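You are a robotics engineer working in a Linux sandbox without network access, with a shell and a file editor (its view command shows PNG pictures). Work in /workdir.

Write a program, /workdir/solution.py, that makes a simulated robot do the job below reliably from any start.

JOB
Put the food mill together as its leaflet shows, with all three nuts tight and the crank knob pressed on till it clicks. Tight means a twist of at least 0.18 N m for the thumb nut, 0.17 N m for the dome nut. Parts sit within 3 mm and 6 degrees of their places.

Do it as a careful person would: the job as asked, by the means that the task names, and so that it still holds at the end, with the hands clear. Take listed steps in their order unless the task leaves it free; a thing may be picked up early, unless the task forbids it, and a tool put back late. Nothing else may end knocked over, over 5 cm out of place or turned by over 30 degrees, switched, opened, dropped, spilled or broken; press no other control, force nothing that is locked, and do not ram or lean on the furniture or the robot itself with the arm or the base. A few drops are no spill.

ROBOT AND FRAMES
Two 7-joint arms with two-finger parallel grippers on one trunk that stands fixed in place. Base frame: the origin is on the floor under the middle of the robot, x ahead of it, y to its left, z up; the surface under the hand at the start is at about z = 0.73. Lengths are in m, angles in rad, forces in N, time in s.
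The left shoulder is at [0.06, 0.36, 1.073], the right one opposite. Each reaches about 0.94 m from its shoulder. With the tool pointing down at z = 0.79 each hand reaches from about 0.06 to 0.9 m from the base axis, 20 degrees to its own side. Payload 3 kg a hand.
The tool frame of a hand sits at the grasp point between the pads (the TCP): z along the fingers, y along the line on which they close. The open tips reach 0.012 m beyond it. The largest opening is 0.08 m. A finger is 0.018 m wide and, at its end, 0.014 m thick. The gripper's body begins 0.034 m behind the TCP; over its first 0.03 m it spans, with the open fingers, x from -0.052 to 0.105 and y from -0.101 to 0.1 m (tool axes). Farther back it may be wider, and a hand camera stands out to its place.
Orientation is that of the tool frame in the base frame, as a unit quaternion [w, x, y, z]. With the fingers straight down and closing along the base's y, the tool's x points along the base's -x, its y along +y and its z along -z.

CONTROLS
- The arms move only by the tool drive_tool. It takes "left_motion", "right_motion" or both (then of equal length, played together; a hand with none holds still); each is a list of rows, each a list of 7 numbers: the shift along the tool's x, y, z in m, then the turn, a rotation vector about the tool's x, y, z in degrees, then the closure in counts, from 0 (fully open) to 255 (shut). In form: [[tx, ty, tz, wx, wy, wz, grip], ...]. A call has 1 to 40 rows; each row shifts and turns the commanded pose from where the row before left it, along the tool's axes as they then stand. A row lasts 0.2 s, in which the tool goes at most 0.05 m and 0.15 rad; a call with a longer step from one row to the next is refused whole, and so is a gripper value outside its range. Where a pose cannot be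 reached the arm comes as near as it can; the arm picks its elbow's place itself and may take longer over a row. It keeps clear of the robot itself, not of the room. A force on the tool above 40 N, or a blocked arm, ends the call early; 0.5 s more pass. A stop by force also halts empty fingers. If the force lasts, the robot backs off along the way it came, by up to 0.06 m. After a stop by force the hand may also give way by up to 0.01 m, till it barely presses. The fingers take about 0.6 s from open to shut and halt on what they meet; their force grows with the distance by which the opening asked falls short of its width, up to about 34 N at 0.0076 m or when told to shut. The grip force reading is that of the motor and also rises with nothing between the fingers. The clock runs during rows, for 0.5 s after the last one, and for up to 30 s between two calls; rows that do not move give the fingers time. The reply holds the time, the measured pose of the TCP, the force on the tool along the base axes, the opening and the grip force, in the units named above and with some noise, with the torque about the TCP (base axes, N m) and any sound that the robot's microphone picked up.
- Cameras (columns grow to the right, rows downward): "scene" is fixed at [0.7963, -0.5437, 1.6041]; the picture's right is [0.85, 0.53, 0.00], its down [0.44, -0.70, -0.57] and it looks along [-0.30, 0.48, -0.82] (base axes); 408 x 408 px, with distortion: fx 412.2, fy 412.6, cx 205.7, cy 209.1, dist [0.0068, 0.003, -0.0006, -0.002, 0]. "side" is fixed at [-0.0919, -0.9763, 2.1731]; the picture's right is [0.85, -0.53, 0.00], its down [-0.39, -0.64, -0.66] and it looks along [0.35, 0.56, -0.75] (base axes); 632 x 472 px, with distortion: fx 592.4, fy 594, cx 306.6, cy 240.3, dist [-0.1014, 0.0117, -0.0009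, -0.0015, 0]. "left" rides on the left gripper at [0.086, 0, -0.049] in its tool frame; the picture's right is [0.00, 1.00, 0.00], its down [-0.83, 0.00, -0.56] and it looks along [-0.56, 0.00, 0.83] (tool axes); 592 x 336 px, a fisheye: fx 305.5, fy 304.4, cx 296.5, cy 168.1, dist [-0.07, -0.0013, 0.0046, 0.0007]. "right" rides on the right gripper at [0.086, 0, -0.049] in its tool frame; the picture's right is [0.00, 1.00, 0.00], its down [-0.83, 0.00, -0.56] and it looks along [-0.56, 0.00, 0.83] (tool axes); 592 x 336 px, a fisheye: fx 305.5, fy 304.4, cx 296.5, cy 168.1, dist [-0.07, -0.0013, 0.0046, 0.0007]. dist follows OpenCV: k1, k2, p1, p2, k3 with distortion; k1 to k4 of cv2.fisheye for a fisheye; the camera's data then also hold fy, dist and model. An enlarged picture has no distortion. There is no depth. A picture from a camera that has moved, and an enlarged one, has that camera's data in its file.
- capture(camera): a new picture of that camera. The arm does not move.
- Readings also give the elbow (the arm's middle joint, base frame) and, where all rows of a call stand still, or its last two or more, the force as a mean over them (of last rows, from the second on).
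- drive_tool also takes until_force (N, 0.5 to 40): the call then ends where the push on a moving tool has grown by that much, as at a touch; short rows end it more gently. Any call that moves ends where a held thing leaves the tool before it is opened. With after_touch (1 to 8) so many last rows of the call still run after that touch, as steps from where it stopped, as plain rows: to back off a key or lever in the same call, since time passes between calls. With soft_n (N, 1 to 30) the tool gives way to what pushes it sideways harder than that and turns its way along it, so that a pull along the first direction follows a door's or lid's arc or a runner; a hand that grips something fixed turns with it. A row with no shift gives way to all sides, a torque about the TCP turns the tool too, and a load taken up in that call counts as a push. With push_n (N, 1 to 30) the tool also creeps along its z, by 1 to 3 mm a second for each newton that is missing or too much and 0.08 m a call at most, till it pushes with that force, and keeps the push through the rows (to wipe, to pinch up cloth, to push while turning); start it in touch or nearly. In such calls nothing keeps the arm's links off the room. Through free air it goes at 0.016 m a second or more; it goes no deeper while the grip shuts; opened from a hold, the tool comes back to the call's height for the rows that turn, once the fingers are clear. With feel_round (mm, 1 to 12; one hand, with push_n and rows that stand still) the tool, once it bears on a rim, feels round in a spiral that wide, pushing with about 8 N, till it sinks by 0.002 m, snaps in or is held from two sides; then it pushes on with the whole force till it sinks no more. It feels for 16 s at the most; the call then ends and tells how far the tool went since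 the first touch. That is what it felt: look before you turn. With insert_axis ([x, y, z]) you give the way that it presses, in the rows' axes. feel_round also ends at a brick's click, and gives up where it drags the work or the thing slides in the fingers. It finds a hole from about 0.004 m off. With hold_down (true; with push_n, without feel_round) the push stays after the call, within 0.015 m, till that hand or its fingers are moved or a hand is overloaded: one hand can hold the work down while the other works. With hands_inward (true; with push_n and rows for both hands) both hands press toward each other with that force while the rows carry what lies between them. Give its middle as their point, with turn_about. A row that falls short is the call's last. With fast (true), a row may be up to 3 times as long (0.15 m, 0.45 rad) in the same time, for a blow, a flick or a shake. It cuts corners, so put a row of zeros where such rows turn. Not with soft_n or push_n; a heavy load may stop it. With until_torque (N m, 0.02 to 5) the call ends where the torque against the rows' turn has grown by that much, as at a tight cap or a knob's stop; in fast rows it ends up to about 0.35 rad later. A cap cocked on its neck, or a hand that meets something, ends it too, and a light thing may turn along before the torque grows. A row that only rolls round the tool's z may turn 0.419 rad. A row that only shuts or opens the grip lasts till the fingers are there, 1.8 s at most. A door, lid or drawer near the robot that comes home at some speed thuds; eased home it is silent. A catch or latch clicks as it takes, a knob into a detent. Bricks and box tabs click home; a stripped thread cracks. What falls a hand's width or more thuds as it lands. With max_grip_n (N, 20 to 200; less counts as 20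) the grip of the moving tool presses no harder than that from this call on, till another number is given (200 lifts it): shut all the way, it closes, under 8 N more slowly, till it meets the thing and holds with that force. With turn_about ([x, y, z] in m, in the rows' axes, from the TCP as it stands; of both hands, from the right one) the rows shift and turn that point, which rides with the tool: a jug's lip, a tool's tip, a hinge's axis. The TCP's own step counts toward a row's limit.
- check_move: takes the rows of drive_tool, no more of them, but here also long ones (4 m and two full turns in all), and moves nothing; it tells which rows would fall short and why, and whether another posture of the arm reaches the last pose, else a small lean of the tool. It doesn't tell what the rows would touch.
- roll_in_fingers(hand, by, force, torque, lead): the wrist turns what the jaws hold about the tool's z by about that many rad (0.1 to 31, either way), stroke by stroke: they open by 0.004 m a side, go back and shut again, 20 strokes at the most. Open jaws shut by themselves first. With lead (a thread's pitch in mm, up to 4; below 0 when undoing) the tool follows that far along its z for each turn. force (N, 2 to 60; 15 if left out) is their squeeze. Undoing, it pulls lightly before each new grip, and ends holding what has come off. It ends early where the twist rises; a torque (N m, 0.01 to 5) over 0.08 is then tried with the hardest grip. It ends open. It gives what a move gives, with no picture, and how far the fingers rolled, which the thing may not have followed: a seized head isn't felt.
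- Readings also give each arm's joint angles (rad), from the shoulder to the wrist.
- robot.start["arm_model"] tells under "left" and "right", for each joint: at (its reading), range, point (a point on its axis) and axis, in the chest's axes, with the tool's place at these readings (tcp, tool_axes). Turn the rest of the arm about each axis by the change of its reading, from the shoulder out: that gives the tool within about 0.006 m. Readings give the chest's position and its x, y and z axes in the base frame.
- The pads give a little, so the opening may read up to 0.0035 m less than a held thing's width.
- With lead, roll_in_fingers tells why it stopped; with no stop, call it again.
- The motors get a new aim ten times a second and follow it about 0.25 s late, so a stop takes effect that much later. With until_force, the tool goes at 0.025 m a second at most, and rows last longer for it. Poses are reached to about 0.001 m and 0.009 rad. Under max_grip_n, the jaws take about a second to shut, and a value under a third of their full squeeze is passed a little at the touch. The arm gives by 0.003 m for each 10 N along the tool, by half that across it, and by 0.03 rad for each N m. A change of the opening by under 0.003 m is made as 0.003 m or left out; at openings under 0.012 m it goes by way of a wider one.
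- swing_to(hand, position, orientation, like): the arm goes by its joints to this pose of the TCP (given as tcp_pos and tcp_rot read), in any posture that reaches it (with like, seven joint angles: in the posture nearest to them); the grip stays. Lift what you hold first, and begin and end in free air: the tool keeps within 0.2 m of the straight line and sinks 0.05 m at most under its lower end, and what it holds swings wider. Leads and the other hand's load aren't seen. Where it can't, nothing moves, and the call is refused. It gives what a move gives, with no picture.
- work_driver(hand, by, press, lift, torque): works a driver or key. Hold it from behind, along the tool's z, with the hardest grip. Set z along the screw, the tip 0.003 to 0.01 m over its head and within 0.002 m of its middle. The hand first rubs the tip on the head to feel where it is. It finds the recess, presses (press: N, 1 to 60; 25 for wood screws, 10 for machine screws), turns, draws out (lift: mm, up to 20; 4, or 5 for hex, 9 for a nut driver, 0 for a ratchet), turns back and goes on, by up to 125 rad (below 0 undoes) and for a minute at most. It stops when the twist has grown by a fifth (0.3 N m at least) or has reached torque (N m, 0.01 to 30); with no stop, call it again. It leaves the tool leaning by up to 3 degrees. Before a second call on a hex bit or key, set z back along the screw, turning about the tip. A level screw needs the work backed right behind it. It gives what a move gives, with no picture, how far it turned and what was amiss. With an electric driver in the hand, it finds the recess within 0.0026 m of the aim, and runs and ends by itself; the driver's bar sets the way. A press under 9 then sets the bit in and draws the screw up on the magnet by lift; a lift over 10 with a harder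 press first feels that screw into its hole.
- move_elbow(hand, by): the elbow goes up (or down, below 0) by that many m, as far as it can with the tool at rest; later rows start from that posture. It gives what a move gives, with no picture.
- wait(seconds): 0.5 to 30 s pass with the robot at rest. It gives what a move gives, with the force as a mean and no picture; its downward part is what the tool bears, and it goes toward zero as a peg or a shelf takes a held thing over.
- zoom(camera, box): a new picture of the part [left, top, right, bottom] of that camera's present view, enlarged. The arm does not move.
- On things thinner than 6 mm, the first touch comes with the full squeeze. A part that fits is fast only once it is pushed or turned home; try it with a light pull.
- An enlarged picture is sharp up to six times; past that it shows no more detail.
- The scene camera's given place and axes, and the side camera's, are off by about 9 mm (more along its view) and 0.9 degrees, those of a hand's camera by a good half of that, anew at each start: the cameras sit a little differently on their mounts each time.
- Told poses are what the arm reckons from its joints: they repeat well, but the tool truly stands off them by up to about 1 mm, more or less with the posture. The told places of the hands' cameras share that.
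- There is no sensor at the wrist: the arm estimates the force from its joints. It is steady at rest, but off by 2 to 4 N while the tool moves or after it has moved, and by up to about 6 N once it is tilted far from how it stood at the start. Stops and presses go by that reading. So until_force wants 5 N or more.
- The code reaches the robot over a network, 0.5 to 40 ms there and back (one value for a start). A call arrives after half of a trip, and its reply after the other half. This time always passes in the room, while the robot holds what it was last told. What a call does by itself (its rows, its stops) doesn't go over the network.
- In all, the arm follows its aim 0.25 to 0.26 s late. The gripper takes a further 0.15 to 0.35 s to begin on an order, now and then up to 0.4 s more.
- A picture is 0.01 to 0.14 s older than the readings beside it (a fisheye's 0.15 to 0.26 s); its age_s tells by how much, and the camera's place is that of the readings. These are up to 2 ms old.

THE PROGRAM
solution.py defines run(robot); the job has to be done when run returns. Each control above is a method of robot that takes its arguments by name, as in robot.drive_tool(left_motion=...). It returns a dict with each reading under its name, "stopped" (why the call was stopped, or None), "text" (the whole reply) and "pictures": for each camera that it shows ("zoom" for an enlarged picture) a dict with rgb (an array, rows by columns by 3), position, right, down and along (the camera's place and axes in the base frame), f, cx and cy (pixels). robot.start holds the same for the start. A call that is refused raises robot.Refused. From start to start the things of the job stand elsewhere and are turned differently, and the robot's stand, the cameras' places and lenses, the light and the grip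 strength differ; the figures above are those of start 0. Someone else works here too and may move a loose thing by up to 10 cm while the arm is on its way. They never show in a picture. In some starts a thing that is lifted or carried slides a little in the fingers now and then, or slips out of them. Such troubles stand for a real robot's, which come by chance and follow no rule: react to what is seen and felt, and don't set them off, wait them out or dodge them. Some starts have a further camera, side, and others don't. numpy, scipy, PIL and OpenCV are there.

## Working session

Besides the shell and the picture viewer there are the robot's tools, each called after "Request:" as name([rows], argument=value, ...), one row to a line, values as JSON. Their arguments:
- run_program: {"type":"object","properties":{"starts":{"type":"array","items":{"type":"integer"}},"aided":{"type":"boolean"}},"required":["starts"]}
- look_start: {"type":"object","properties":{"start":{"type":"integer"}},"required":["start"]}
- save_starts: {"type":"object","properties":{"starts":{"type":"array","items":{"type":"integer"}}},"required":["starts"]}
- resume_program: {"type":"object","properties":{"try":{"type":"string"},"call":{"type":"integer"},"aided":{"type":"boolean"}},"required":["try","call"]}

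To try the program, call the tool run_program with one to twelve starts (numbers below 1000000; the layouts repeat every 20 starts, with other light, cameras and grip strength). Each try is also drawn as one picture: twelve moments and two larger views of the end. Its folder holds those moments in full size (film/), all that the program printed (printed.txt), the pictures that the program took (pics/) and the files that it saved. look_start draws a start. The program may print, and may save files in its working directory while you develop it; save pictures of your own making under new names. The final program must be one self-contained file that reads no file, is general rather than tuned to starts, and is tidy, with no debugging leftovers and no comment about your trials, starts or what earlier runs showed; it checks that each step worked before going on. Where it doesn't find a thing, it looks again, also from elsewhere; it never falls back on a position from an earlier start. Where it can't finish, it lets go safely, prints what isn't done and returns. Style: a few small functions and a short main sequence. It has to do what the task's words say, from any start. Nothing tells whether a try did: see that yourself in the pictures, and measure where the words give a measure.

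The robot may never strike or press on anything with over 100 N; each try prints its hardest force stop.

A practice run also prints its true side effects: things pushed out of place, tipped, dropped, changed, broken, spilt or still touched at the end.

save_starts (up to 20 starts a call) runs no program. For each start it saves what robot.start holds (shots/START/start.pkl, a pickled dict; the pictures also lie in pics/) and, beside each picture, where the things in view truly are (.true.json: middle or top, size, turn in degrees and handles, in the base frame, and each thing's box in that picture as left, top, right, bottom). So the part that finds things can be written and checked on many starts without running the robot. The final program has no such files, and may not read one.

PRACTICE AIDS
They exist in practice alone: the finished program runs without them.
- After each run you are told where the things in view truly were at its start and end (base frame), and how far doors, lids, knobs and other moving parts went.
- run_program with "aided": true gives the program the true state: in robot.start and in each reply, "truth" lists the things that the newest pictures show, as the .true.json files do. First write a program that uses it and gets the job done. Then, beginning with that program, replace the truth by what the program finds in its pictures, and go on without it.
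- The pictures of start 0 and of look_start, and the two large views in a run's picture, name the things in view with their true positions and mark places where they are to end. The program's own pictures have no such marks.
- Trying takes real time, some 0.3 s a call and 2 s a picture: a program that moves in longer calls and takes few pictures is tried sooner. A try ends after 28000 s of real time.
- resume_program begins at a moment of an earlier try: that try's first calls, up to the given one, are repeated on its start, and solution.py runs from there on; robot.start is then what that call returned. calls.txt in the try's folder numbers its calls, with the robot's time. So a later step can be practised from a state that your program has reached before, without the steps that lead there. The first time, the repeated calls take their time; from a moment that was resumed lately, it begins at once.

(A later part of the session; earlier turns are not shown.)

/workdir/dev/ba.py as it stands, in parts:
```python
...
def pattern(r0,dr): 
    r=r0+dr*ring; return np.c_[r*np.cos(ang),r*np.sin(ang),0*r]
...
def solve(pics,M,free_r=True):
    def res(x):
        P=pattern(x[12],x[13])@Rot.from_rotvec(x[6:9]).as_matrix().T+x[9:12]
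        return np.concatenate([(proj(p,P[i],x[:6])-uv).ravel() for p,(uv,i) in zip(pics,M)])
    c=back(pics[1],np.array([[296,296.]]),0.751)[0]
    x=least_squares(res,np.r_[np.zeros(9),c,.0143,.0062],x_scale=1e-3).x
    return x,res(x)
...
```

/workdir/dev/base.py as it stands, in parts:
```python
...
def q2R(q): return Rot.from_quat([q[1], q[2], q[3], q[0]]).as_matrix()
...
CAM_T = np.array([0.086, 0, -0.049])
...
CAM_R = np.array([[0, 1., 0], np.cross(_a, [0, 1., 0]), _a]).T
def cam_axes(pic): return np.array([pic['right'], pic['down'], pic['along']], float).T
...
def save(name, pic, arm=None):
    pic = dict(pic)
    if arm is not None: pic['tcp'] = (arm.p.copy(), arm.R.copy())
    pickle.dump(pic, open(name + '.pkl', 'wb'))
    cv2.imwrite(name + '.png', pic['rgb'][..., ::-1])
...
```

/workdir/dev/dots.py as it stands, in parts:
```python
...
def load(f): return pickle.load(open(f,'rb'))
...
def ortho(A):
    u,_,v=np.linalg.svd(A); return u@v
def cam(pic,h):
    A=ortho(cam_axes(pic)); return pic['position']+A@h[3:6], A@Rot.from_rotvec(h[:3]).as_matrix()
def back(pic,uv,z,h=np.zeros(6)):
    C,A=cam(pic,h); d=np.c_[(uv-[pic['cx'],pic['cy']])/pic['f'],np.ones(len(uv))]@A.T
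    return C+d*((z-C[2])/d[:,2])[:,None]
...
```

```bash
cd /workdir; cat > dev/ba3.py <<'EOF'
from ba import *
D=load('D.pkl')
P0=pattern(.0148,.006413)
def K(p): return np.array([[p['f'],0,p['cx']],[0,p['f'],p['cy']],[0,0,1]])
for it in range(2):
    acc=np.zeros((len(P0),2)); cnt=np.zeros(len(P0)); rr=[]
    for (pics,M,Q,F) in D.values():
        for p,(uv,i) in zip(pics,M):
            H,_=cv2.findHomography(uv,P0[i,:2]); e=cv2.perspectiveTransform(uv[None],H)[0]-P0[i,:2]; acc[i]+=e; cnt[i]+=1; rr.append(e.std())
    P0[:,:2]+=acc/cnt[:,None]; print(np.mean(rr)*1e3)
np.save('P0.npy',P0)
out={}
for key,(pics,M,Q,F) in D.items():
    def res(x,joint):
        P=P0*(1+x[12])@Rot.from_rotvec(x[6:9]).as_matrix().T+x[9:12]; o=[]
        for p,(uv,i),f in zip(pics,M,F):
            C,A=cam(p,x[:6])
            if joint:
                w=sum(a*d for (a,_),d in zip(f[2],x[13:20])); C=C+sum(np.cross(a,C-pt)*d for (a,pt),d in zip(f[2],x[13:20])); A=Rot.from_rotvec(w).as_matrix()@A
            c=(P[i]-C)@A; o.append((c[:,:2]/c[:,2:]*p['f']+[p['cx'],p['cy']]-uv).ravel())
        return np.concatenate(o+[x[13:]*(300,), [x[12]*1e2]])
    c=back(pics[1],np.array([[296,296.]]),0.751)[0]
    for joint in (0,1):
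        r=least_squares(res,np.r_[np.zeros(9),c,0,np.zeros(7)],x_scale=1e-3,args=(joint,)); x=r.x
        print(key,'rot',np.degrees(x[:3]),'t',x[3:6]*1e3,'drot',np.degrees(x[6:9]),'pos',x[9:12]*1e3,'sc',x[12].round(4),'rms',r.fun.std().round(2),x[13:]*1e3 if joint else '')
    out[key]=x[:6]
pickle.dump(out,open('ba.pkl','wb'))
EOF
cd dev; python3 ba3.py
```

```text
0.061051583092341426
0.013403253272368177
(3, 'r') rot [-0.55  -0.016  0.429] t [ 3.246  3.566 -3.746] drot [ 0.2    0.103 -0.441] pos [574.756  74.438 751.992] sc 0.0263 rms 0.6 
(3, 'r') rot [-0.56   0.202  0.243] t [ 2.348  3.264 -0.426] drot [ 0.327 -0.019 -0.303] pos [575.091  74.963 753.188] sc 0.0158 rms 0.53 [ 0.136 -3.499  0.294  1.265  0.422 -0.499  2.365]
(3, 'l') rot [-0.564  0.32  -0.215] t [2.099 2.73  3.298] drot [ 0.181 -0.012  0.045] pos [574.458  74.424 751.964] sc 0.0128 rms 0.91 
(3, 'l') rot [-0.648  0.753 -0.81 ] t [0.598 1.707 4.043] drot [ 0.091 -0.02   0.733] pos [573.863  77.267 749.453] sc 0.0113 rms 0.57 [-6.278 -0.73   2.537  6.365  1.12  -5.241 -5.461]
(7, 'r') rot [-0.469 -0.032  0.6  ] t [-0.271  1.808 -9.094] drot [ 0.148 -0.027 -0.276] pos [574.607 175.252 750.986] sc 0.0076 rms 0.62 
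(7, 'r') rot [-0.685 -0.267  0.417] t [ 0.685  0.085 -7.505] drot [ 0.498 -0.671 -0.037] pos [577.008 176.73  757.068] sc 0.0087 rms 0.4 [ -4.274 -13.697   3.628   5.069   0.174  -1.333  -4.27 ]
(7, 'l') rot [-0.515  0.065  0.404] t [-4.387 -2.239 -6.578] drot [ 0.141 -0.058 -0.009] pos [574.076 175.585 751.793] sc 0.0004 rms 0.65 
(7, 'l') rot [-0.515  0.361 -0.016] t [-5.495 -1.795 -8.305] drot [ 0.094 -0.003  0.531] pos [575.783 177.171 752.972] sc 0.0055 rms 0.54 [-1.917  1.606 -2.227 -4.43   1.627  3.452 -4.326]
(14, 'r') rot [-1.154  0.474  0.11 ] t [ 3.967 -1.783 -1.602] drot [ 0.238 -0.246 -0.12 ] pos [575.627 175.14  752.316] sc 0.0014 rms 0.79 
(14, 'r') rot [-0.977  1.315 -0.882] t [ 1.435 -1.941  0.066] drot [ 0.547 -0.379 -0.037] pos [576.56  177.511 754.343] sc 0.0008 rms 0.59 [ 0.505 -6.241  0.469  2.446  0.953 -4.374 21.508]
(14, 'l') rot [-0.293  0.271  0.695] t [-0.977 -5.073  1.044] drot [ 0.214 -0.288 -0.389] pos [575.966 174.616 752.361] sc 0.0007 rms 0.88 
(14, 'l') rot [-0.138  0.194  0.803] t [-1.203 -4.502  0.259] drot [ 0.146 -0.235  0.174] pos [576.943 174.872 752.677] sc 0.0042 rms 0.67 [ 2.995 -0.184 -4.255 -1.008  1.984 -0.431 10.231]
(17, 'r') rot [-0.288 -0.448 -0.458] t [  2.623   0.607 -11.036] drot [0.101 0.036 0.466] pos [524.138 125.822 751.404] sc 0.0164 rms 0.71 
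(17, 'r') rot [-0.149 -1.193  1.015] t [  4.811   1.528 -11.972] drot [ 0.143  0.271 -0.193] pos [525.75  124.209 751.055] sc 0.0184 rms 0.62 [ -1.913   2.174  -1.596  -1.895   0.639   0.675 -21.287]
(17, 'l') rot [-0.912  0.722 -0.397] t [ 0.985 -6.022 12.631] drot [-0.037 -0.095  0.484] pos [524.205 126.644 751.168] sc -0.0053 rms 1.01 
(17, 'l') rot [-0.498  0.855 -0.505] t [ 0.653 -4.329 11.462] drot [0.111 0.146 0.156] pos [524.097 126.184 751.385] sc -0.0016 rms 0.65 [-0.776 -0.778  1.403 -0.45  -1.31   0.078 -7.151]
```

```bash
cd /workdir; cat > dev/ba4.py <<'EOF'
from ba import *
D=load('D.pkl'); P0=np.load('P0.npy')
out={}
for key,(pics,M,Q,F) in D.items():
    def res(x,mode):
        P=P0*(1+x[12]*(mode==2))@Rot.from_rotvec(x[6:9]).as_matrix().T+x[9:12]; o=[]
        for p,(uv,i),f in zip(pics,M,F):
            C,A=cam(p,x[:6])
            c=(P[i]-C)@A; o.append((c[:,:2]/c[:,2:]*p['f']*(1+x[13]*(mode>0))+[p['cx'],p['cy']]-uv))
        return o
    c=back(pics[1],np.array([[296,296.]]),0.751)[0]
    for mode in (0,1,2):
        r=least_squares(lambda x:np.concatenate(res(x,mode)).ravel(),np.r_[np.zeros(9),c,0,0],x_scale=1e-3); x=r.x
        print(key,'rot',np.degrees(x[:3]),'t',x[3:6]*1e3,'drot',np.degrees(x[6:9]),'pos',x[9:12]*1e3,'sc,f',x[12:]*100,'rms',r.fun.std().round(2))
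        if mode==0: out[key]=x[:6]
    if key[0]==14:
      for e,(uv,i) in zip(res(x,mode),M):
        u=uv-uv.mean(0); n=(u**2).sum()
        print('    shift px',e.mean(0),'scale %',100*(e*u).sum()/n,'rot deg',np.degrees((u[:,0]*e[:,1]-u[:,1]*e[:,0]).sum()/n))
pickle.dump(out,open('ba.pkl','wb'))
EOF
cd dev; python3 ba4.py
```

```text
(3, 'r') rot [-0.561 -0.028  0.408] t [3.251 3.449 3.007] drot [ 0.258 -0.027 -0.43 ] pos [574.739  74.402 752.014] sc,f [0. 0.] rms 0.72
(3, 'r') rot [-0.554 -0.03   0.406] t [3.26  3.472 1.896] drot [ 0.244 -0.008 -0.428] pos [574.741  74.404 752.006] sc,f [0.711 0.432] rms 0.72
(3, 'r') rot [-0.596  0.006  0.462] t [3.174 3.462 0.526] drot [ 0.272  0.04  -0.467] pos [574.751  74.448 752.041] sc,f [ 4.381 -3.275] rms 0.53
(3, 'l') rot [-0.571  0.329 -0.223] t [2.035 2.665 6.606] drot [ 0.16  -0.071  0.055] pos [574.455  74.423 751.96 ] sc,f [0. 0.] rms 0.92
(3, 'l') rot [-0.564  0.326 -0.225] t [2.04  2.685 5.607] drot [ 0.168 -0.05   0.057] pos [574.457  74.422 751.953] sc,f [0.    0.395] rms 0.92
(3, 'l') rot [-0.597  0.32  -0.186] t [2.202 2.719 3.875] drot [ 0.167 -0.05   0.01 ] pos [574.446  74.43  752.034] sc,f [ 4.16  -3.038] rms 0.89
(7, 'r') rot [-0.478  0.01   0.585] t [-0.456  1.773 -7.567] drot [ 0.256 -0.141 -0.251] pos [574.583 175.225 751.033] sc,f [0. 0.] rms 0.71
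(7, 'r') rot [-0.483  0.007  0.586] t [-0.44   1.753 -6.337] drot [ 0.267 -0.154 -0.252] pos [574.582 175.225 751.037] sc,f [23.111 -0.441] rms 0.71
(7, 'r') rot [-0.468 -0.032  0.6  ] t [-0.273  1.812 -9.304] drot [ 0.145 -0.024 -0.276] pos [574.607 175.252 750.985] sc,f [0.767 0.072] rms 0.62
(7, 'l') rot [-0.515  0.065  0.404] t [-4.384 -2.236 -6.457] drot [ 0.141 -0.059 -0.009] pos [574.076 175.586 751.793] sc,f [0. 0.] rms 0.65
(7, 'l') rot [-0.514  0.065  0.404] t [-4.387 -2.235 -6.694] drot [ 0.142 -0.055 -0.009] pos [574.076 175.586 751.792] sc,f [94.725  0.089] rms 0.65
(7, 'l') rot [-0.512  0.066  0.405] t [-4.38  -2.226 -6.636] drot [ 0.143 -0.054 -0.01 ] pos [574.076 175.587 751.789] sc,f [-0.152  0.222] rms 0.65
(14, 'r') rot [-1.154  0.481  0.108] t [ 3.938 -1.779 -1.352] drot [ 0.257 -0.269 -0.117] pos [575.624 175.135 752.322] sc,f [0. 0.] rms 0.79
(14, 'r') rot [-1.145  0.474  0.106] t [ 3.952 -1.773 -3.605] drot [ 0.234 -0.241 -0.116] pos [575.626 175.136 752.312] sc,f [0.    0.839] rms 0.79
(14, 'r') rot [-1.144  0.467  0.108] t [ 3.986 -1.777 -4.033] drot [ 0.211 -0.214 -0.12 ] pos [575.63  175.142 752.305] sc,f [0.152 0.893] rms 0.78
    shift px [-0.065  0.085] scale % 0.24262147635002126 rot deg -0.0035927491691616982
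    shift px [-0.458  0.428] scale % -0.004771029069938716 rot deg -0.03901453441683997
    shift px [0.355 1.243] scale % -0.1589883314852698 rot deg -0.010333632916782758
    shift px [ 0.08  -1.034] scale % -0.022622589085326893 rot deg 0.07636539590554671
    shift px [-0.753  0.678] scale % 0.07199352098372745 rot deg 0.014309075394281306
    shift px [-1.029 -0.65 ] scale % -0.031010585401414523 rot deg -0.1541457253791452
    shift px [ 0.597 -0.478] scale % -0.018202823395863807 rot deg -0.05899794017411998
    shift px [ 0.29  -1.138] scale % -0.0076473636101059735 rot deg -0.04812270281976248
    shift px [1.274 1.324] scale % -0.1652282936109433 rot deg 0.13010320704201309
    shift px [-0.332 -0.58 ] scale % 0.07657539967259655 rot deg 0.03979286542133515
(14, 'l') rot [-0.293  0.27   0.695] t [-0.974 -5.069  1.226] drot [ 0.213 -0.291 -0.389] pos [575.966 174.616 752.361] sc,f [0. 0.] rms 0.88
(14, 'l') rot [-0.294  0.269  0.695] t [-0.973 -5.072  0.74 ] drot [ 0.216 -0.282 -0.389] pos [575.967 174.616 752.358] sc,f [1.338 0.188] rms 0.88
(14, 'l') rot [-0.294  0.263  0.7  ] t [-0.946 -5.046  0.924] drot [ 0.216 -0.279 -0.395] pos [575.968 174.616 752.353] sc,f [-0.529  0.656] rms 0.88
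    shift px [-1.204 -0.702] scale % -0.23742612461708462 rot deg 0.02213252663580368
    shift px [1.174 0.651] scale % -0.01231471249234762 rot deg -0.017127957667710924
    shift px [0.747 0.016] scale % -0.11642460772091479 rot deg -0.04056814595837547
    shift px [1.402 0.23 ] scale % -0.023077084933413268 rot deg 0.0789112008921949
    shift px [-1.715  0.084] scale % 0.27372844718832395 rot deg -0.01233680105532246
    shift px [0.48  0.537] scale % 0.12420908764996884 rot deg -0.08520900535229478
    shift px [-1.2   -0.442] scale % 0.07150367885099607 rot deg -0.019457437731023076
    shift px [-0.002  0.044] scale % 0.14506755419779618 rot deg -0.028633108596045707
    shift px [ 1.336 -0.455] scale % -0.2611418084495827 rot deg 0.025797239731787776
    shift px [-1.     0.006] scale % 0.054490787304090064 rot deg -0.024150601156529342
(17, 'r') rot [-0.282 -0.451 -0.474] t [ 2.6    0.651 -6.649] drot [ 0.128 -0.031  0.477] pos [524.134 125.803 751.431] sc,f [0. 0.] rms 0.75
(17, 'r') rot [-0.277 -0.451 -0.476] t [ 2.61   0.671 -8.245] drot [ 0.111 -0.005  0.479] pos [524.137 125.805 751.42 ] sc,f [-0.719  0.596] rms 0.74
(17, 'r') rot [-0.31  -0.447 -0.442] t [ 2.607  0.511 -9.134] drot [0.136 0.003 0.453] pos [524.133 125.828 751.421] sc,f [ 2.815 -1.836] rms 0.7
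(17, 'l') rot [-0.913  0.722 -0.399] t [ 0.989 -6.063 11.291] drot [-0.031 -0.074  0.485] pos [524.206 126.646 751.159] sc,f [0. 0.] rms 1.01
(17, 'l') rot [-0.912  0.72  -0.399] t [ 0.991 -6.067 10.779] drot [-0.028 -0.063  0.485] pos [524.207 126.645 751.154] sc,f [0.    0.206] rms 1.01
(17, 'l') rot [-0.894  0.689 -0.383] t [ 0.994 -5.846 12.067] drot [-0.014 -0.045  0.471] pos [524.216 126.631 751.157] sc,f [-3.779  3.646] rms 0.99
```

```bash
cd /workdir; cat > dev/grid.py <<'EOF'
import sys,cv2,numpy as np
def grid(f,s=1.6,gamma=0.6,step=50):
    im=cv2.imread(f); im=(255*(im/255.)**gamma).astype('u1'); im=cv2.resize(im,None,fx=s,fy=s,interpolation=cv2.INTER_CUBIC)
    for k in range(0,600,step):
        p=int((k+.5)*s-.5); cv2.putText(im,str(k),(p,12),0,.4,(0,0,255),1); cv2.putText(im,str(k),(0,p),0,.4,(0,0,255),1)
        for j in range(0,600,step): cv2.circle(im,(p,int((j+.5)*s-.5)),1,(0,0,255),-1)
    return im
if __name__=='__main__':
    ims=[grid(f) for f in sys.argv[1:]]
    while len(ims)%2: ims.append(ims[0]*0)
    cv2.imwrite('/workdir/v/a.png',np.vstack([np.hstack(ims[k:k+2]) for k in range(0,len(ims),2)]))
EOF
cd runs/005_start14; python3 ../../dev/grid.py fin_l0_-1.png fin_l0_1.png fin_l128_-1.png fin_l255_0.png
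```

```text
(no output)
```

View /workdir/v/a.png

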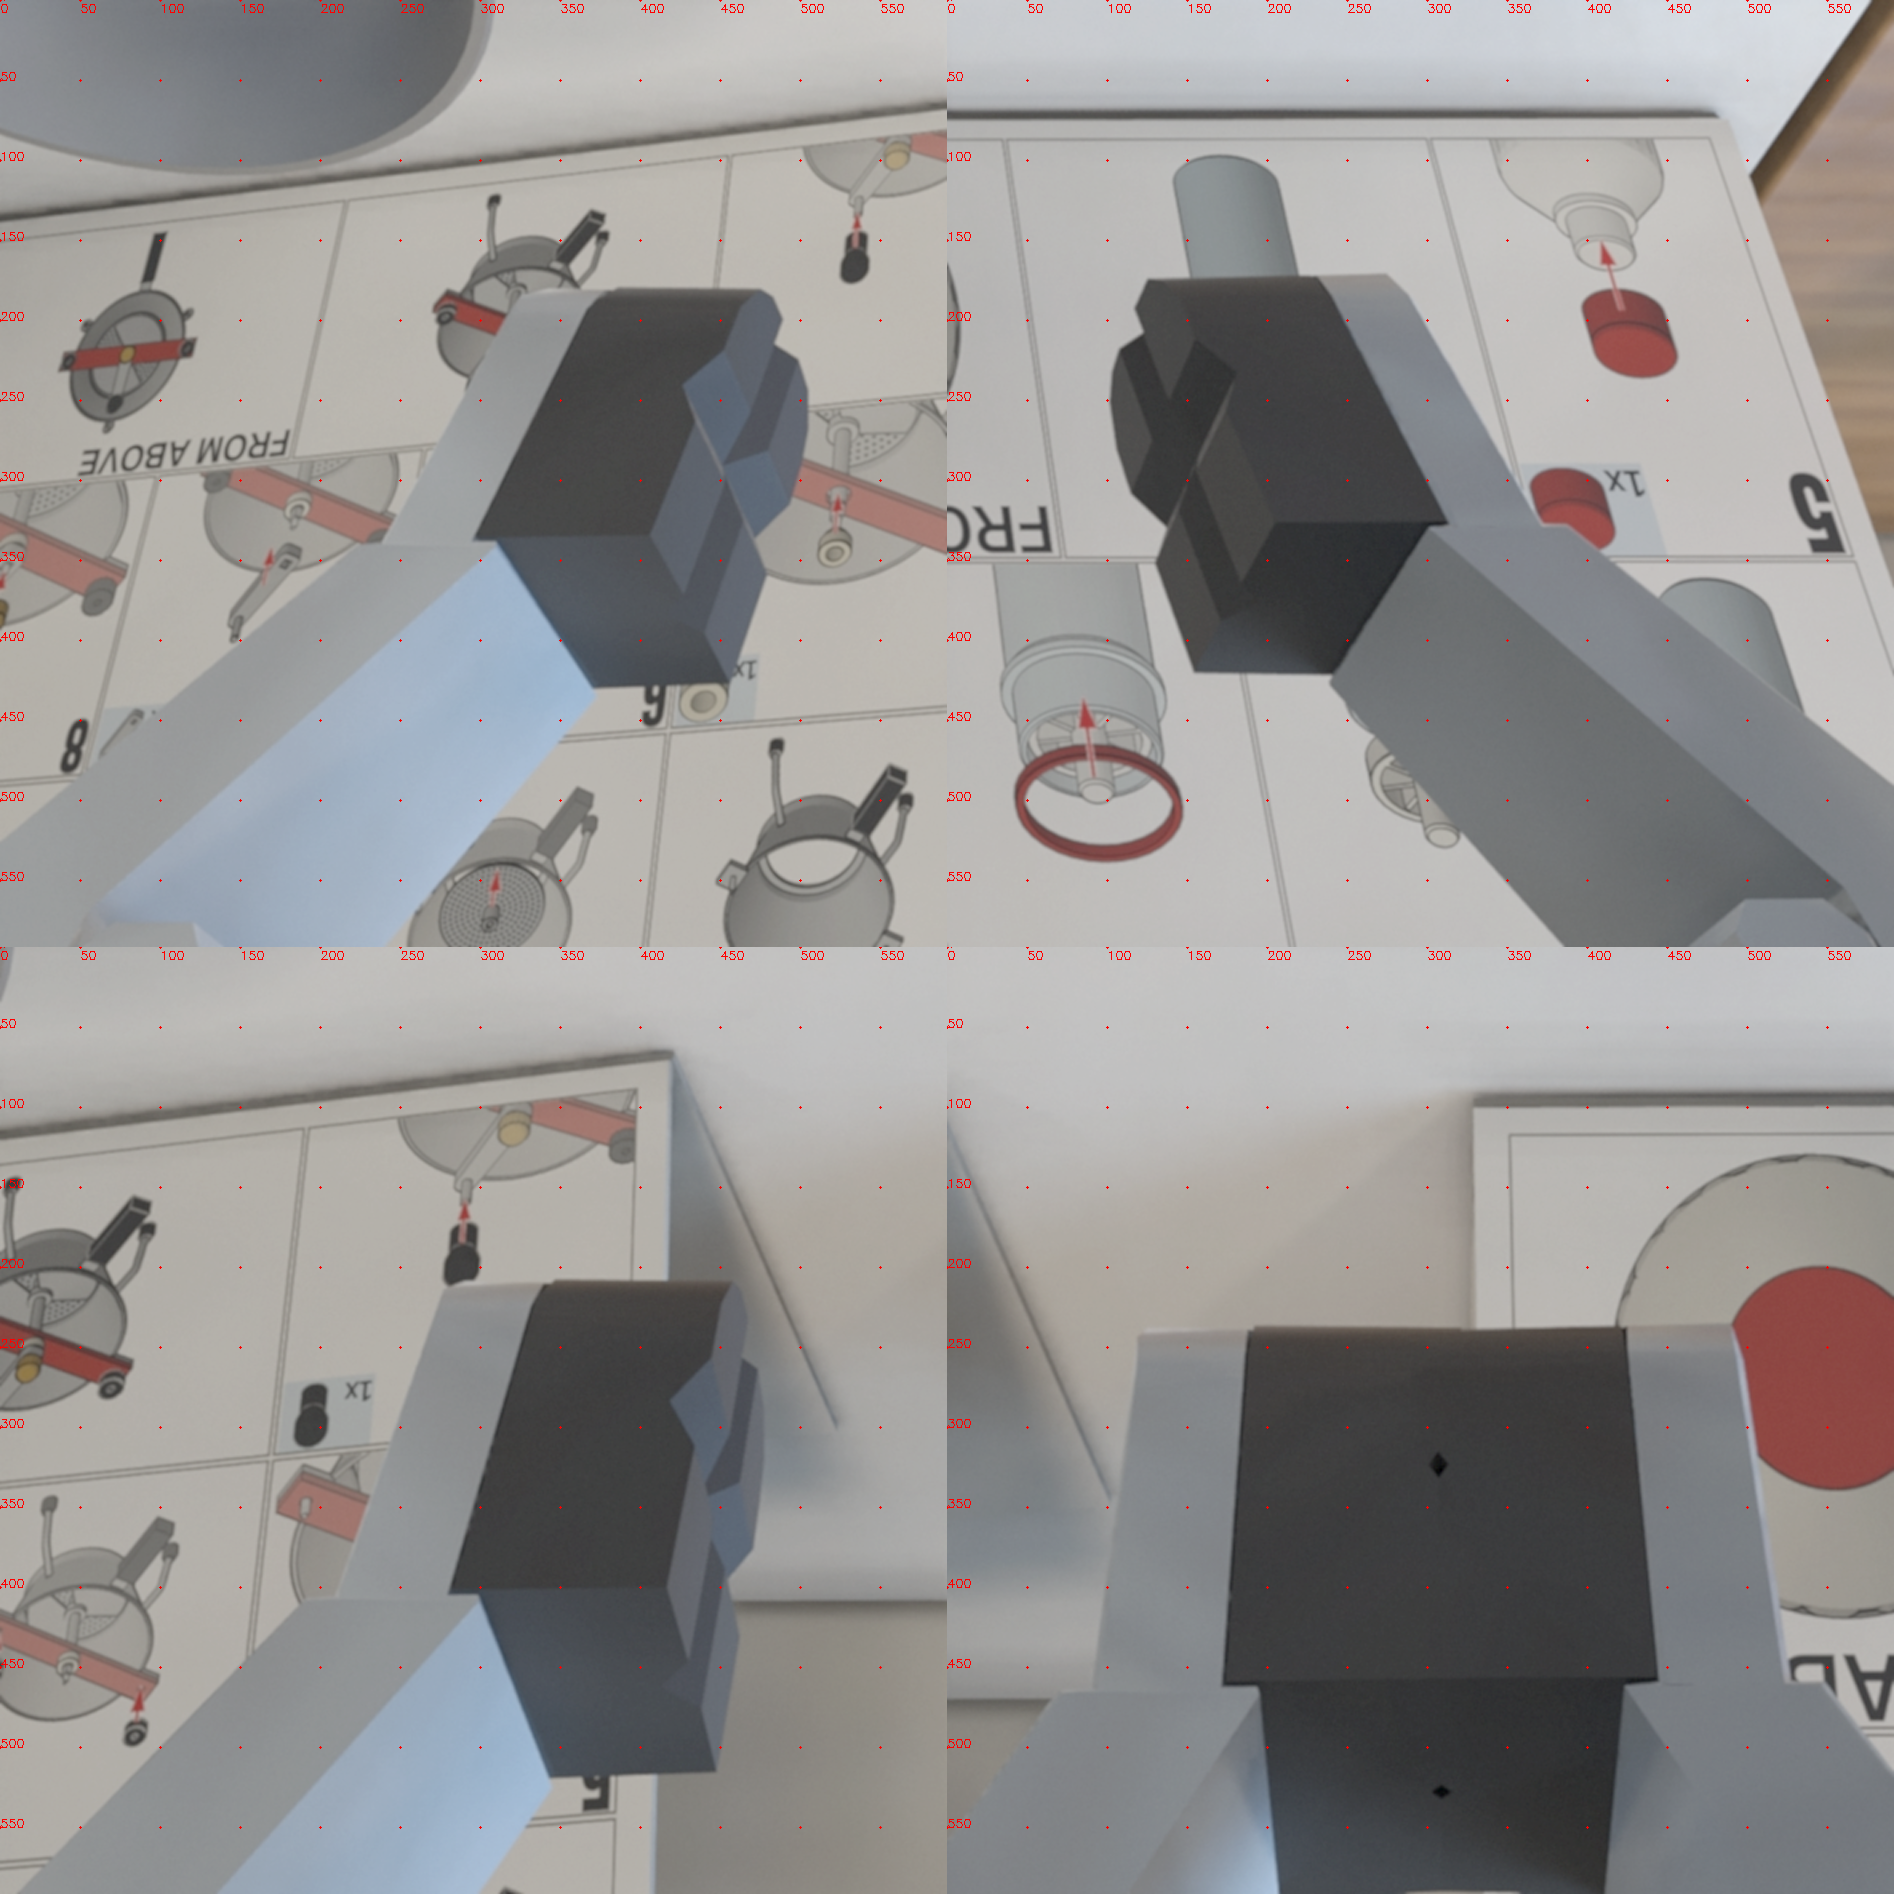

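```bash
cd /workdir; cat > dev/fing.py <<'EOF'
from dots import *
from scipy.ndimage import map_coordinates
H=load('ba.pkl')
def tcam(h):  # camera in tool frame
    return CAM_T+CAM_R@h[3:6], CAM_R@Rot.from_rotvec(h[:3]).as_matrix()
def ray(pic,uv,h):
    C,A=tcam(h); d=A@np.r_[(np.array(uv)-[pic['cx'],pic['cy']])/pic['f'],1]; return C,d/np.linalg.norm(d)
def tri(rays):
    M=sum(np.eye(3)-np.outer(d,d) for C,d in rays); b=sum((np.eye(3)-np.outer(d,d))@C for C,d in rays); return np.linalg.solve(M,b)
if __name__=='__main__':
    p1=load('../runs/005_start14/fin_l0_-1.pkl'); p3=load('../runs/005_start14/fin_l128_-1.pkl'); h=H[14,'l']
    A=ortho(cam_axes(p1)); print('told cam in tool',p1['tcp'][1].T@(p1['position']-p1['tcp'][0]), p1['tcp'][1].T@A)
    for n,u,v in [('a',(475,539),(449,1593)),('b',(587,310),(530,1305)),('c',(497,542),(479,1595)),('d',(594,688),(550,1777)),('e',(728,682),(716,1771)),('f',(760,290),(733,1282)),('g',(615,289),(555,1281)),('h',(360,545),(302,1600)),('k',(385,543),(338,1598)),('j',(505,313),(434,1315)),('m',(650,534),(667,1587)),('n',(766,574),(740,1637))]:
        rs=[]
        for p,uv in ((p1,np.array(u)),(p3,np.array(v)-[0,947])):
            C,d=ray(p,(uv+.5)/1.6-.5,h); rs.append((C+[0,p['opening']/2,0],d))
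        print(n,tri(rs)*1e3)
    C,d=ray(p1,np.array([92,905])/1.6,h); print('i',(C+d*(0.0103-C[0])/d[0]+[0,.04,0])*1e3)
    C,d=ray(p1,np.array([0,843])/1.6,h); print('o',(C+d*(0.0103-C[0])/d[0]+[0,.04,0])*1e3)
    C,d=ray(p1,np.array([388,945])/1.6,h); print('far',(C+d*(-0.0103-C[0])/d[0]+[0,.04,0])*1e3)
    for k,hh in H.items(): print(k,tcam(hh)[0]*1e3)
EOF
cd dev; python3 fing.py
```

```text
told cam in tool [ 0.085 -0.    -0.05 ] [[-0.001 -0.827 -0.562]
 [ 1.    -0.001  0.   ]
 [-0.001 -0.562  0.827]]
a [  7.864 -10.218  -3.413]
b [  7.667 -10.278  10.878]
c [ 8.164 -8.765 -3.708]
d [-9.012 -8.736 -3.815]
e [-8.877 -0.607 -3.684]
f [ 6.133 -0.591 13.163]
g [ 6.719 -9.682 12.967]
h [  6.898 -17.012  -3.143]
k [  7.878 -15.034  -3.566]
j [  8.808 -14.531   9.789]
m [ 8.103 -0.61  -3.409]
n [-9.064 -0.453  2.744]
i [ 10.3   -17.943 -20.343]
o [ 10.3   -23.788 -17.962]
far [-10.3   -15.243 -15.908]
(3, 'r') [ 81.457   3.251 -48.455]
(3, 'l') [ 80.079   2.035 -45.039]
(7, 'r') [ 88.794  -0.456 -56.253]
(7, 'l') [ 91.482  -4.384 -53.079]
(14, 'r') [ 88.231   3.938 -49.116]
(14, 'l') [ 89.5    -0.974 -45.134]
(17, 'r') [ 89.204   2.6   -54.862]
(17, 'l') [ 84.657   0.989 -36.255]
```

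```bash
cd /workdir/dev; cat > t1.py <<'EOF'
from dots import *
import glob
for s in (3,7,14,17):
    for a in 'rl':
        T=[];W=[]
        for f in glob.glob(f'../runs/005_start{s}/[cf][ai][ln]_{a}*.pkl'):
            p=load(f); A=ortho(cam_axes(p)); Rt=A@CAM_R.T; T.append(Rt.T@(p['position']-p['tcp'][0])); W.append(Rot.from_matrix(p['tcp'][1].T@Rt).as_rotvec())
        print(s,a,np.mean(T,0)*1e3,np.std(T,0)*1e3,np.degrees(np.mean(W,0)),np.degrees(np.std(W,0)))
for s in range(20):
    st=load(f'../shots/{s}/start.pkl'); o=[]
    for side in ('left','right'):
        p=st['pictures'][side]; R=q2R(st[side+'_tcp_rot']); o+=[*(R.T@(p['position']-st[side+'_tcp_pos'])*1e3),p['f'],p['cx'],p['cy']]
    print(s,np.round(o,1),st['left_tcp_pos'],st['right_tcp_pos'],st['chest position'],list(st['pictures']))
EOF
python3 t1.py
```

```text
3 r [ 86.507  -0.665 -48.875] [0.328 0.337 0.208] [-0.003 -0.002  0.011] [0.039 0.036 0.046]
3 l [ 86.385  -1.153 -49.882] [0.535 0.292 0.225] [-0.034  0.056  0.01 ] [0.022 0.036 0.042]
7 r [ 86.497   0.35  -49.039] [0.381 0.319 0.163] [-0.052  0.01   0.035] [0.033 0.053 0.037]
7 l [ 86.964   0.235 -49.822] [0.275 0.547 0.274] [-0.045  0.003  0.034] [0.042 0.052 0.03 ]
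14 r [ 85.458  -0.295 -49.045] [0.331 0.335 0.176] [-0.082  0.029  0.059] [0.059 0.046 0.022]
14 l [ 85.267   0.    -49.662] [0.324 0.405 0.201] [-0.064  0.003  0.041] [0.039 0.048 0.024]
17 r [ 86.278   0.901 -48.889] [0.451 0.238 0.253] [-0.057  0.122 -0.098] [0.05  0.078 0.043]
17 l [ 86.721   0.677 -49.401] [0.287 0.438 0.237] [-0.015  0.143 -0.048] [0.086 0.048 0.058]
0 [ 85.1   0.  -49.7 305.5 296.5 168.1  85.2   0.  -48.9 305.5 296.5 168.1] [0.5127, 0.1391, 1.1194] [0.5202, -0.2112, 1.1226] [0.0, -0.0001, 1.073] ['scene', 'right', 'left', 'side']
1 [ 86.1   1.  -49.8 305.5 296.5 168.1  85.8   1.  -48.9 305.5 296.5 168.1] [0.5443, 0.2761, 1.1146] [0.5631, -0.2201, 1.1354] [-0.0001, -0.0001, 1.0729] ['scene', 'right', 'left', 'side']
2 [ 85.    0.  -49.8 305.5 296.5 168.1  85.2   0.2 -49.1 305.5 296.5 168.1] [0.4826, 0.1921, 1.1307] [0.5726, -0.2612, 1.1477] [-0.0, -0.0001, 1.073] ['scene', 'right', 'left', 'side']
3 [ 86.3  -1.  -50.2 305.5 296.5 168.1  86.4  -0.7 -49.  305.5 296.5 168.1] [0.4062, 0.0586, 1.0833] [0.5283, -0.4225, 1.1151] [0.0, 0.0, 1.0729] ['scene', 'right', 'left', 'side']
4 [ 86.3  -0.5 -49.8 305.5 296.5 168.1  86.4  -0.2 -49.1 305.5 296.5 168.1] [0.505, 0.1357, 1.1024] [0.579, -0.3467, 1.0805] [-0.0, 0.0002, 1.073] ['scene', 'right', 'left', 'side']
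5 [ 84.8  -0.8 -49.6 305.5 296.5 168.1  85.4  -0.2 -49.1 305.5 296.5 168.1] [0.5079, 0.3084, 1.1002] [0.5384, -0.1883, 1.1323] [-0.0002, 0.0, 1.0728] ['scene', 'right', 'left', 'side']
6 [ 86.7  -0.5 -49.8 305.5 296.5 168.1  86.6  -0.7 -49.2 305.5 296.5 168.1] [0.5942, 0.2932, 1.0601] [0.5704, -0.1353, 1.147] [0.0001, -0.0, 1.0729] ['scene', 'right', 'left', 'side']
7 [ 86.9   0.5 -50.  305.5 296.5 168.1  87.    0.2 -48.9 305.5 296.5 168.1] [0.501, 0.2415, 1.0603] [0.5795, -0.2279, 1.1282] [0.0001, 0.0, 1.073] ['scene', 'right', 'left', 'side']
8 [ 85.8   0.8 -49.8 305.5 296.5 168.1  85.9   0.8 -49.  305.5 296.5 168.1] [0.6167, 0.1514, 1.0735] [0.4864, -0.2519, 1.1281] [0.0001, -0.0001, 1.073] ['scene', 'right', 'left', 'side']
9 [ 86.8  -0.2 -50.  305.5 296.5 168.1  87.   -0.5 -48.8 305.5 296.5 168.1] [0.5938, 0.2379, 1.1115] [0.571, -0.2157, 1.1319] [-0.0002, -0.0, 1.0731] ['scene', 'right', 'left', 'side']
10 [ 86.8  -0.7 -49.9 305.5 296.5 168.1  86.7  -0.2 -49.  305.5 296.5 168.1] [0.5945, 0.1927, 1.0842] [0.4821, -0.2622, 1.0656] [-0.0001, 0.0, 1.0732] ['scene', 'right', 'left', 'side']
11 [ 87.   -1.  -50.2 305.5 296.5 168.1  86.6  -0.6 -48.9 305.5 296.5 168.1] [0.5465, 0.281, 1.0902] [0.6257, -0.2581, 1.0878] [-0.0, 0.0, 1.0728] ['scene', 'right', 'left', 'side']
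12 [ 86.4   0.4 -49.9 305.5 296.5 168.1  86.3   0.5 -49.  305.5 296.5 168.1] [0.6447, 0.1649, 1.053] [0.3979, -0.3577, 1.1168] [-0.0, 0.0, 1.0731] ['scene', 'right', 'left', 'side']
13 [ 86.6  -0.  -49.7 305.5 296.5 168.1  86.7  -0.4 -48.9 305.5 296.5 168.1] [0.6406, 0.1935, 1.1034] [0.5982, -0.214, 1.069] [0.0001, -0.0001, 1.0729] ['scene', 'right', 'left', 'side']
14 [ 85.2  -0.  -49.9 305.5 296.5 168.1  85.5  -0.1 -49.  305.5 296.5 168.1] [0.6429, 0.2561, 1.107] [0.5987, -0.2856, 1.0706] [-0.0, 0.0001, 1.073] ['scene', 'right', 'left', 'side']
15 [ 85.5   0.4 -49.8 305.5 296.5 168.1  85.1   0.3 -49.2 305.5 296.5 168.1] [0.511, 0.1922, 1.0814] [0.6055, -0.2343, 1.1236] [-0.0, -0.0001, 1.0729] ['scene', 'right', 'left', 'side']
16 [ 86.9   0.2 -49.9 305.5 296.5 168.1  86.6   0.1 -49.1 305.5 296.5 168.1] [0.594, 0.169, 1.1077] [0.4586, -0.3124, 1.085] [0.0001, -0.0, 1.0729] ['scene', 'right', 'left', 'side']
17 [ 86.4   0.8 -49.8 305.5 296.5 168.1  86.4   0.5 -48.7 305.5 296.5 168.1] [0.4077, 0.0503, 1.07] [0.5195, -0.312, 1.1364] [0.0, -0.0001, 1.0732] ['scene', 'right', 'left', 'side']
18 [ 84.9   1.  -49.8 305.5 296.5 168.1  87.1   0.8 -47.4 305.5 296.5 168.1] [0.5389, 0.2156, 1.1117] [0.4943, -0.2997, 1.1049] [0.0, 0.0001, 1.0729] ['scene', 'right', 'left', 'side']
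19 [ 85.8   0.4 -48.4 305.5 296.5 168.1  86.7   0.2 -49.1 305.5 296.5 168.1] [0.5663, 0.2753, 1.0621] [0.6309, -0.142, 1.0664] [0.0, 0.0002, 1.0729] ['scene', 'right', 'left', 'side']
```

```bash
cd /workdir/dev; cat > ba5.py <<'EOF'
from ba import *
D=load('D.pkl'); P0=np.load('P0.npy')
out={}
for key,(pics,M,Q,F) in D.items():
    def res(x,al,be):
        P=P0@Rot.from_rotvec(x[6:9]).as_matrix().T+x[9:12]; o=[]
        for p,(uv,i),f in zip(pics,M,F):
            A=ortho(cam_axes(p)); Rt=A@CAM_R.T; w=Rot.from_matrix(p['tcp'][1]@Rt.T).as_rotvec()
            A=Rot.from_rotvec(w*be).as_matrix()@A; Rt=A@CAM_R.T
            C=p['position']*(1-al)+al*(p['tcp'][0]+Rt@CAM_T)
            C=C+A@x[3:6]; A=A@Rot.from_rotvec(x[:3]).as_matrix()
            c=(P[i]-C)@A; o.append((c[:,:2]/c[:,2:]*p['f']+[p['cx'],p['cy']]-uv))
        return o
    c=back(pics[1],np.array([[296,296.]]),0.751)[0]; o=[]
    for al,be in ((0,0),(1,0),(1,1),(.5,0),(-1,0)):
        r=least_squares(lambda x:np.concatenate(res(x,al,be)).ravel(),np.r_[np.zeros(9),c],x_scale=1e-3); x=r.x; o.append(r.fun.std())
        if (al,be)==(1,0): xx=x
    x=xx; out[key]=x[:6]
    print(key,np.array(o),'rot',np.degrees(x[:3]),'t',x[3:6]*1e3,'drot',np.degrees(x[6:9]),'pos',x[9:12]*1e3)
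pickle.dump(out,open('ba_tcp.pkl','wb'))
EOF
python3 ba5.py
```

```text
(3, 'r') [0.719 0.794 0.96  0.719 0.927] rot [-0.556  0.008  0.327] t [3.044 3.316 3.159] drot [ 0.265 -0.013 -0.337] pos [574.904  75.296 751.878]
(3, 'l') [0.921 1.006 1.048 0.953 0.925] rot [-0.699  0.328 -0.146] t [1.839 1.894 6.807] drot [ 0.167 -0.174 -0.015] pos [574.883  75.388 750.762]
(7, 'r') [0.712 0.583 0.873 0.622 0.982] rot [-0.502 -0.003  0.478] t [-0.396  1.816 -7.425] drot [ 0.19  -0.158 -0.159] pos [575.362 174.997 751.083]
(7, 'l') [0.651 0.722 0.898 0.606 1.082] rot [-0.571  0.005  0.352] t [-4.241 -2.401 -6.527] drot [ 0.033 -0.066  0.005] pos [574.989 174.977 751.028]
(14, 'r') [0.792 0.807 0.961 0.774 0.96 ] rot [-1.21   0.519  0.042] t [ 3.559 -2.18  -1.193] drot [ 0.262 -0.283 -0.045] pos [574.978 175.084 752.28 ]
(14, 'l') [0.88  0.701 0.725 0.756 1.243] rot [-0.457  0.247  0.725] t [-0.951 -5.794  1.402] drot [ 0.142 -0.376 -0.43 ] pos [575.171 174.622 751.647]
(17, 'r') [0.745 0.784 0.761 0.749 0.832] rot [-0.274 -0.432 -0.702] t [ 2.574  0.858 -6.773] drot [ 0.048 -0.073  0.689] pos [524.842 125.169 751.652]
(17, 'l') [1.012 0.974 1.026 0.966 1.234] rot [-1.027  0.775 -0.106] t [ 1.046 -6.56  11.401] drot [ 0.087 -0.201  0.238] pos [524.956 125.97  750.577]
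```

```bash
cd /workdir/dev; cat > fing2.py <<'EOF'
from fing import *
H=load('ba_tcp.pkl')
V=dict(a=(7.86,-10.22,-3.41),b=(7.67,-10.28,10.3),c=(8.16,-8.77,-3.7),d=(-9.0,-8.74,-3.8),e=(-8.88,-0.6,-3.68),f=(6.13,-0.6,13.16),g=(6.72,-9.68,12.97),h=(7.7,-16.9,-3.6),k=(7.88,-15.03,-3.57),j=(7.9,-14.7,10.2),n=(-9.06,-.45,2.74),i=(10.3,-17.94,-20.34),o=(10.3,-23.8,-17.96),r=(-10.3,-15.24,-15.9))
SEG=['ab','cd','de','gf','ci','dr','ho','kj','en']
S0=np.array([[V[s[0]],V[s[1]]] for s in SEG])*1e-3
S0=np.array([S0,S0*[1,-1,1]])
TT=np.linspace(.12,.88,20)
def pts(S,side,o):
    X=S[side][:,:1]+(S[side][:,1:]-S[side][:,:1])*TT[None,:,None]; T=np.repeat((S[side][:,1]-S[side][:,0])[:,None],len(TT),1)
    return X.reshape(-1,3)+[0,(2*side-1)*o/2,0],T.reshape(-1,3)
def pr(p,h,X):
    C,A=tcam(h); c=(X-C)@A; return c[:,:2]/c[:,2:]*p['f']+[p['cx'],p['cy']]
def measure(p,uv,n,reach):
    sg=max(1,reach/5); key='b%.1f'%sg
    if key not in p: p[key]=cv2.GaussianBlur(p['rgb'].astype('f4'),(0,0),sg)
    st=np.linspace(-reach,reach,41); q=(uv[:,None]+st[None,:,None]*n[:,None]).astype('f4'); t=n[:,::-1]*[1,-1]
    prof=sum(cv2.remap(p[key],(q+k*t[:,None]).astype('f4'),None,cv2.INTER_CUBIC,borderMode=cv2.BORDER_REPLICATE) for k in (-2,0,2))/3
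    g=np.linalg.norm(np.gradient(prof,st,axis=1),axis=2)*sg
    pk=(g[:,1:-1]>=g[:,:-2])&(g[:,1:-1]>=g[:,2:]); sc=pk*g[:,1:-1]/(g[:,1:-1]+4)*np.exp(-.5*(st[1:-1]/reach*1.3)**2)
    k=sc.argmax(1)+1; r=np.arange(len(k)); a,b,c=g[r,k-1],g[r,k],g[r,k+1]
    off=st[k]+np.clip(.5*(a-c)/(a-2*b+c-1e-9),-.5,.5)*(st[1]-st[0])
    ok=(uv>5).all(1)&(uv<586).all(1)&(b>1.5)&(sc.max(1)>0)
    return off,ok*np.minimum(b/5,1)
keys=list(H); PIC=[]
for ci,(s,a) in enumerate(keys):
    for g,sg in ((0,-1),(0,1),(128,-1),(128,1),(255,0)):
        p=load(f'../runs/005_start{s}/fin_{a}{g}_{sg}.pkl')
        for side in ((0,1) if sg==0 else ((sg+1)//2,)): PIC.append((ci,p,side,{0:0,128:1,255:2}[g]))
nc=len(keys)
def unpack(x): return x[:6*nc].reshape(nc,6),S0+x[6*nc:6*nc+S0.size].reshape(S0.shape),x[6*nc+S0.size:].reshape(nc,3)
H0=np.array([H[k] for k in keys]); x=np.r_[H0.ravel(),np.zeros(S0.size),np.zeros(nc*3)]
for reach in (30,20,12,8,5,3,3):
    h,S,do=unpack(x); obs=[]
    for ci,p,side,gi in PIC:
        X,T=pts(S,side,p['opening']+do[ci,gi]); uv=pr(p,h[ci],X); t=pr(p,h[ci],X+T*1e-3)-uv; n=t[:,::-1]*[1,-1]/np.linalg.norm(t,axis=1)[:,None]
        off,w=measure(p,uv,n,reach)
        if gi>0: w[-len(TT):]=0
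        if gi==2: w[:]=w*(np.abs(X[:,1])>0.002)
        obs.append((uv+off[:,None]*n,n,w))
    def res(x,split=False):
        h,S,do=unpack(x); o=[w*((pr(p,h[ci],pts(S,side,p['opening']+do[ci,gi])[0])-q)*n).sum(1) for (ci,p,side,gi),(q,n,w) in zip(PIC,obs)]
        if split: return np.array(o)
        e=np.concatenate(o); c=reach/6; e=np.sign(e)*c*np.sqrt(np.log1p((e/c)**2))
        return np.r_[e,((h-H0)/[.003,.003,.003,.001,.001,.002]).ravel(),(S-S0).ravel()/(.0005 if reach<15 else .00002),do.ravel()/.0001]
    x=least_squares(res,x,x_scale=1e-3,max_nfev=8).x; e=res(x,True); print(reach,np.median(np.abs(e[e!=0])))
h,S,do=unpack(x)
for k,hh,h0,d in zip(keys,h,H0,do): print(k,'rot',np.degrees(hh[:3]),'d',np.degrees(hh[:3]-h0[:3]),'t',hh[3:]*1e3,'d',(hh[3:]-h0[3:])*1e3,d*1e3)
for j,s in enumerate(SEG): print(s,S[0,j].ravel()*1e3,S[1,j].ravel()*1e3,np.median(np.abs(e.reshape(len(e),-1,len(TT))[:,j][e.reshape(len(e),-1,len(TT))[:,j]!=0])).round(2))
pickle.dump((keys,h,S,do),open('fing.pkl','wb'))
EOF
time python3 fing2.py
```

```text
30 0.7477684229477317
20 0.5458426939580209
12 0.35538933377222914
8 0.3132212569182224
5 0.26516911764111
3 0.2323130325723526
3 0.23053999655675111
(3, 'r') rot [-0.717  0.    -0.05 ] d [-0.161 -0.008 -0.378] t [3.107 2.703 5.771] d [ 0.063 -0.613  2.612] [-0.169  0.273  0.184]
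(3, 'l') rot [-0.767  0.164 -0.277] d [-0.068 -0.164 -0.131] t [2.962 2.109 8.449] d [1.123 0.215 1.641] [-0.056  0.313 -1.278]
(7, 'r') rot [-0.623 -0.045  0.339] d [-0.121 -0.042 -0.139] t [-0.183  1.494 -4.619] d [ 0.213 -0.322  2.806] [-0.228  0.219  0.765]
(7, 'l') rot [-0.682 -0.068  0.346] d [-0.111 -0.073 -0.006] t [-3.632 -2.627 -4.756] d [ 0.609 -0.227  1.772] [-0.114  0.279 -1.303]
(14, 'r') rot [-1.053  0.529  0.029] d [ 0.157  0.01  -0.013] t [ 3.498 -1.614  1.748] d [-0.061  0.566  2.941] [-0.319  0.341  0.578]
(14, 'l') rot [-0.358  0.17   0.531] d [ 0.099 -0.078 -0.194] t [-0.479 -4.9    2.87 ] d [0.472 0.894 1.468] [-0.194  0.374  0.217]
(17, 'r') rot [-0.29  -0.607 -0.163] d [-0.016 -0.175  0.539] t [ 3.47   0.662 -4.25 ] d [ 0.896 -0.196  2.523] [-0.057  0.17   0.429]
(17, 'l') rot [-0.908  0.647 -0.078] d [ 0.119 -0.127  0.027] t [ 1.65  -5.379 12.861] d [0.604 1.181 1.46 ] [ 0.066  0.263 -1.268]
ab [ 8.314 -8.958 -3.399  8.174 -9.    10.312] [ 8.497  8.806 -3.396  8.359  8.889 10.315] 0.28
cd [ 8.15  -7.627 -3.421 -9.011 -7.658 -3.475] [ 8.16   7.514 -3.538 -8.997  7.444 -3.734] 0.21
de [-8.936 -8.752 -3.359 -8.96  -0.616 -3.146] [-9.063  8.741 -3.311 -8.787  0.606 -3.239] 0.24
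gf [ 6.186 -9.723 13.651  5.622 -0.642 13.883] [ 7.246  9.648 12.789  6.695  0.567 13.057] 0.23
ci [  8.716  -7.805  -4.234   9.96  -17.477 -20.638] [  8.474   7.879  -4.178   9.903  17.433 -20.665] 0.23
dr [ -9.526  -8.001  -4.181 -10.502 -14.903 -16.077] [ -9.317   7.865  -4.282 -10.48   14.842 -16.116] 0.18
ho [  8.198 -15.751  -4.165   9.902 -23.474 -18.187] [  8.051  15.795  -4.156   9.901  23.392 -18.232] 0.18
kj [  8.277 -13.819  -3.579   8.167 -13.698  10.195] [ 8.078 13.787 -3.561  7.933 13.783 10.203] 0.37
en [-9.169  0.278 -3.692 -9.307  0.319  2.73 ] [-9.293 -0.283 -3.691 -9.388 -0.321  2.731] 0.13
real	0m29.651s
user	0m39.381s
sys	0m1.067s
```

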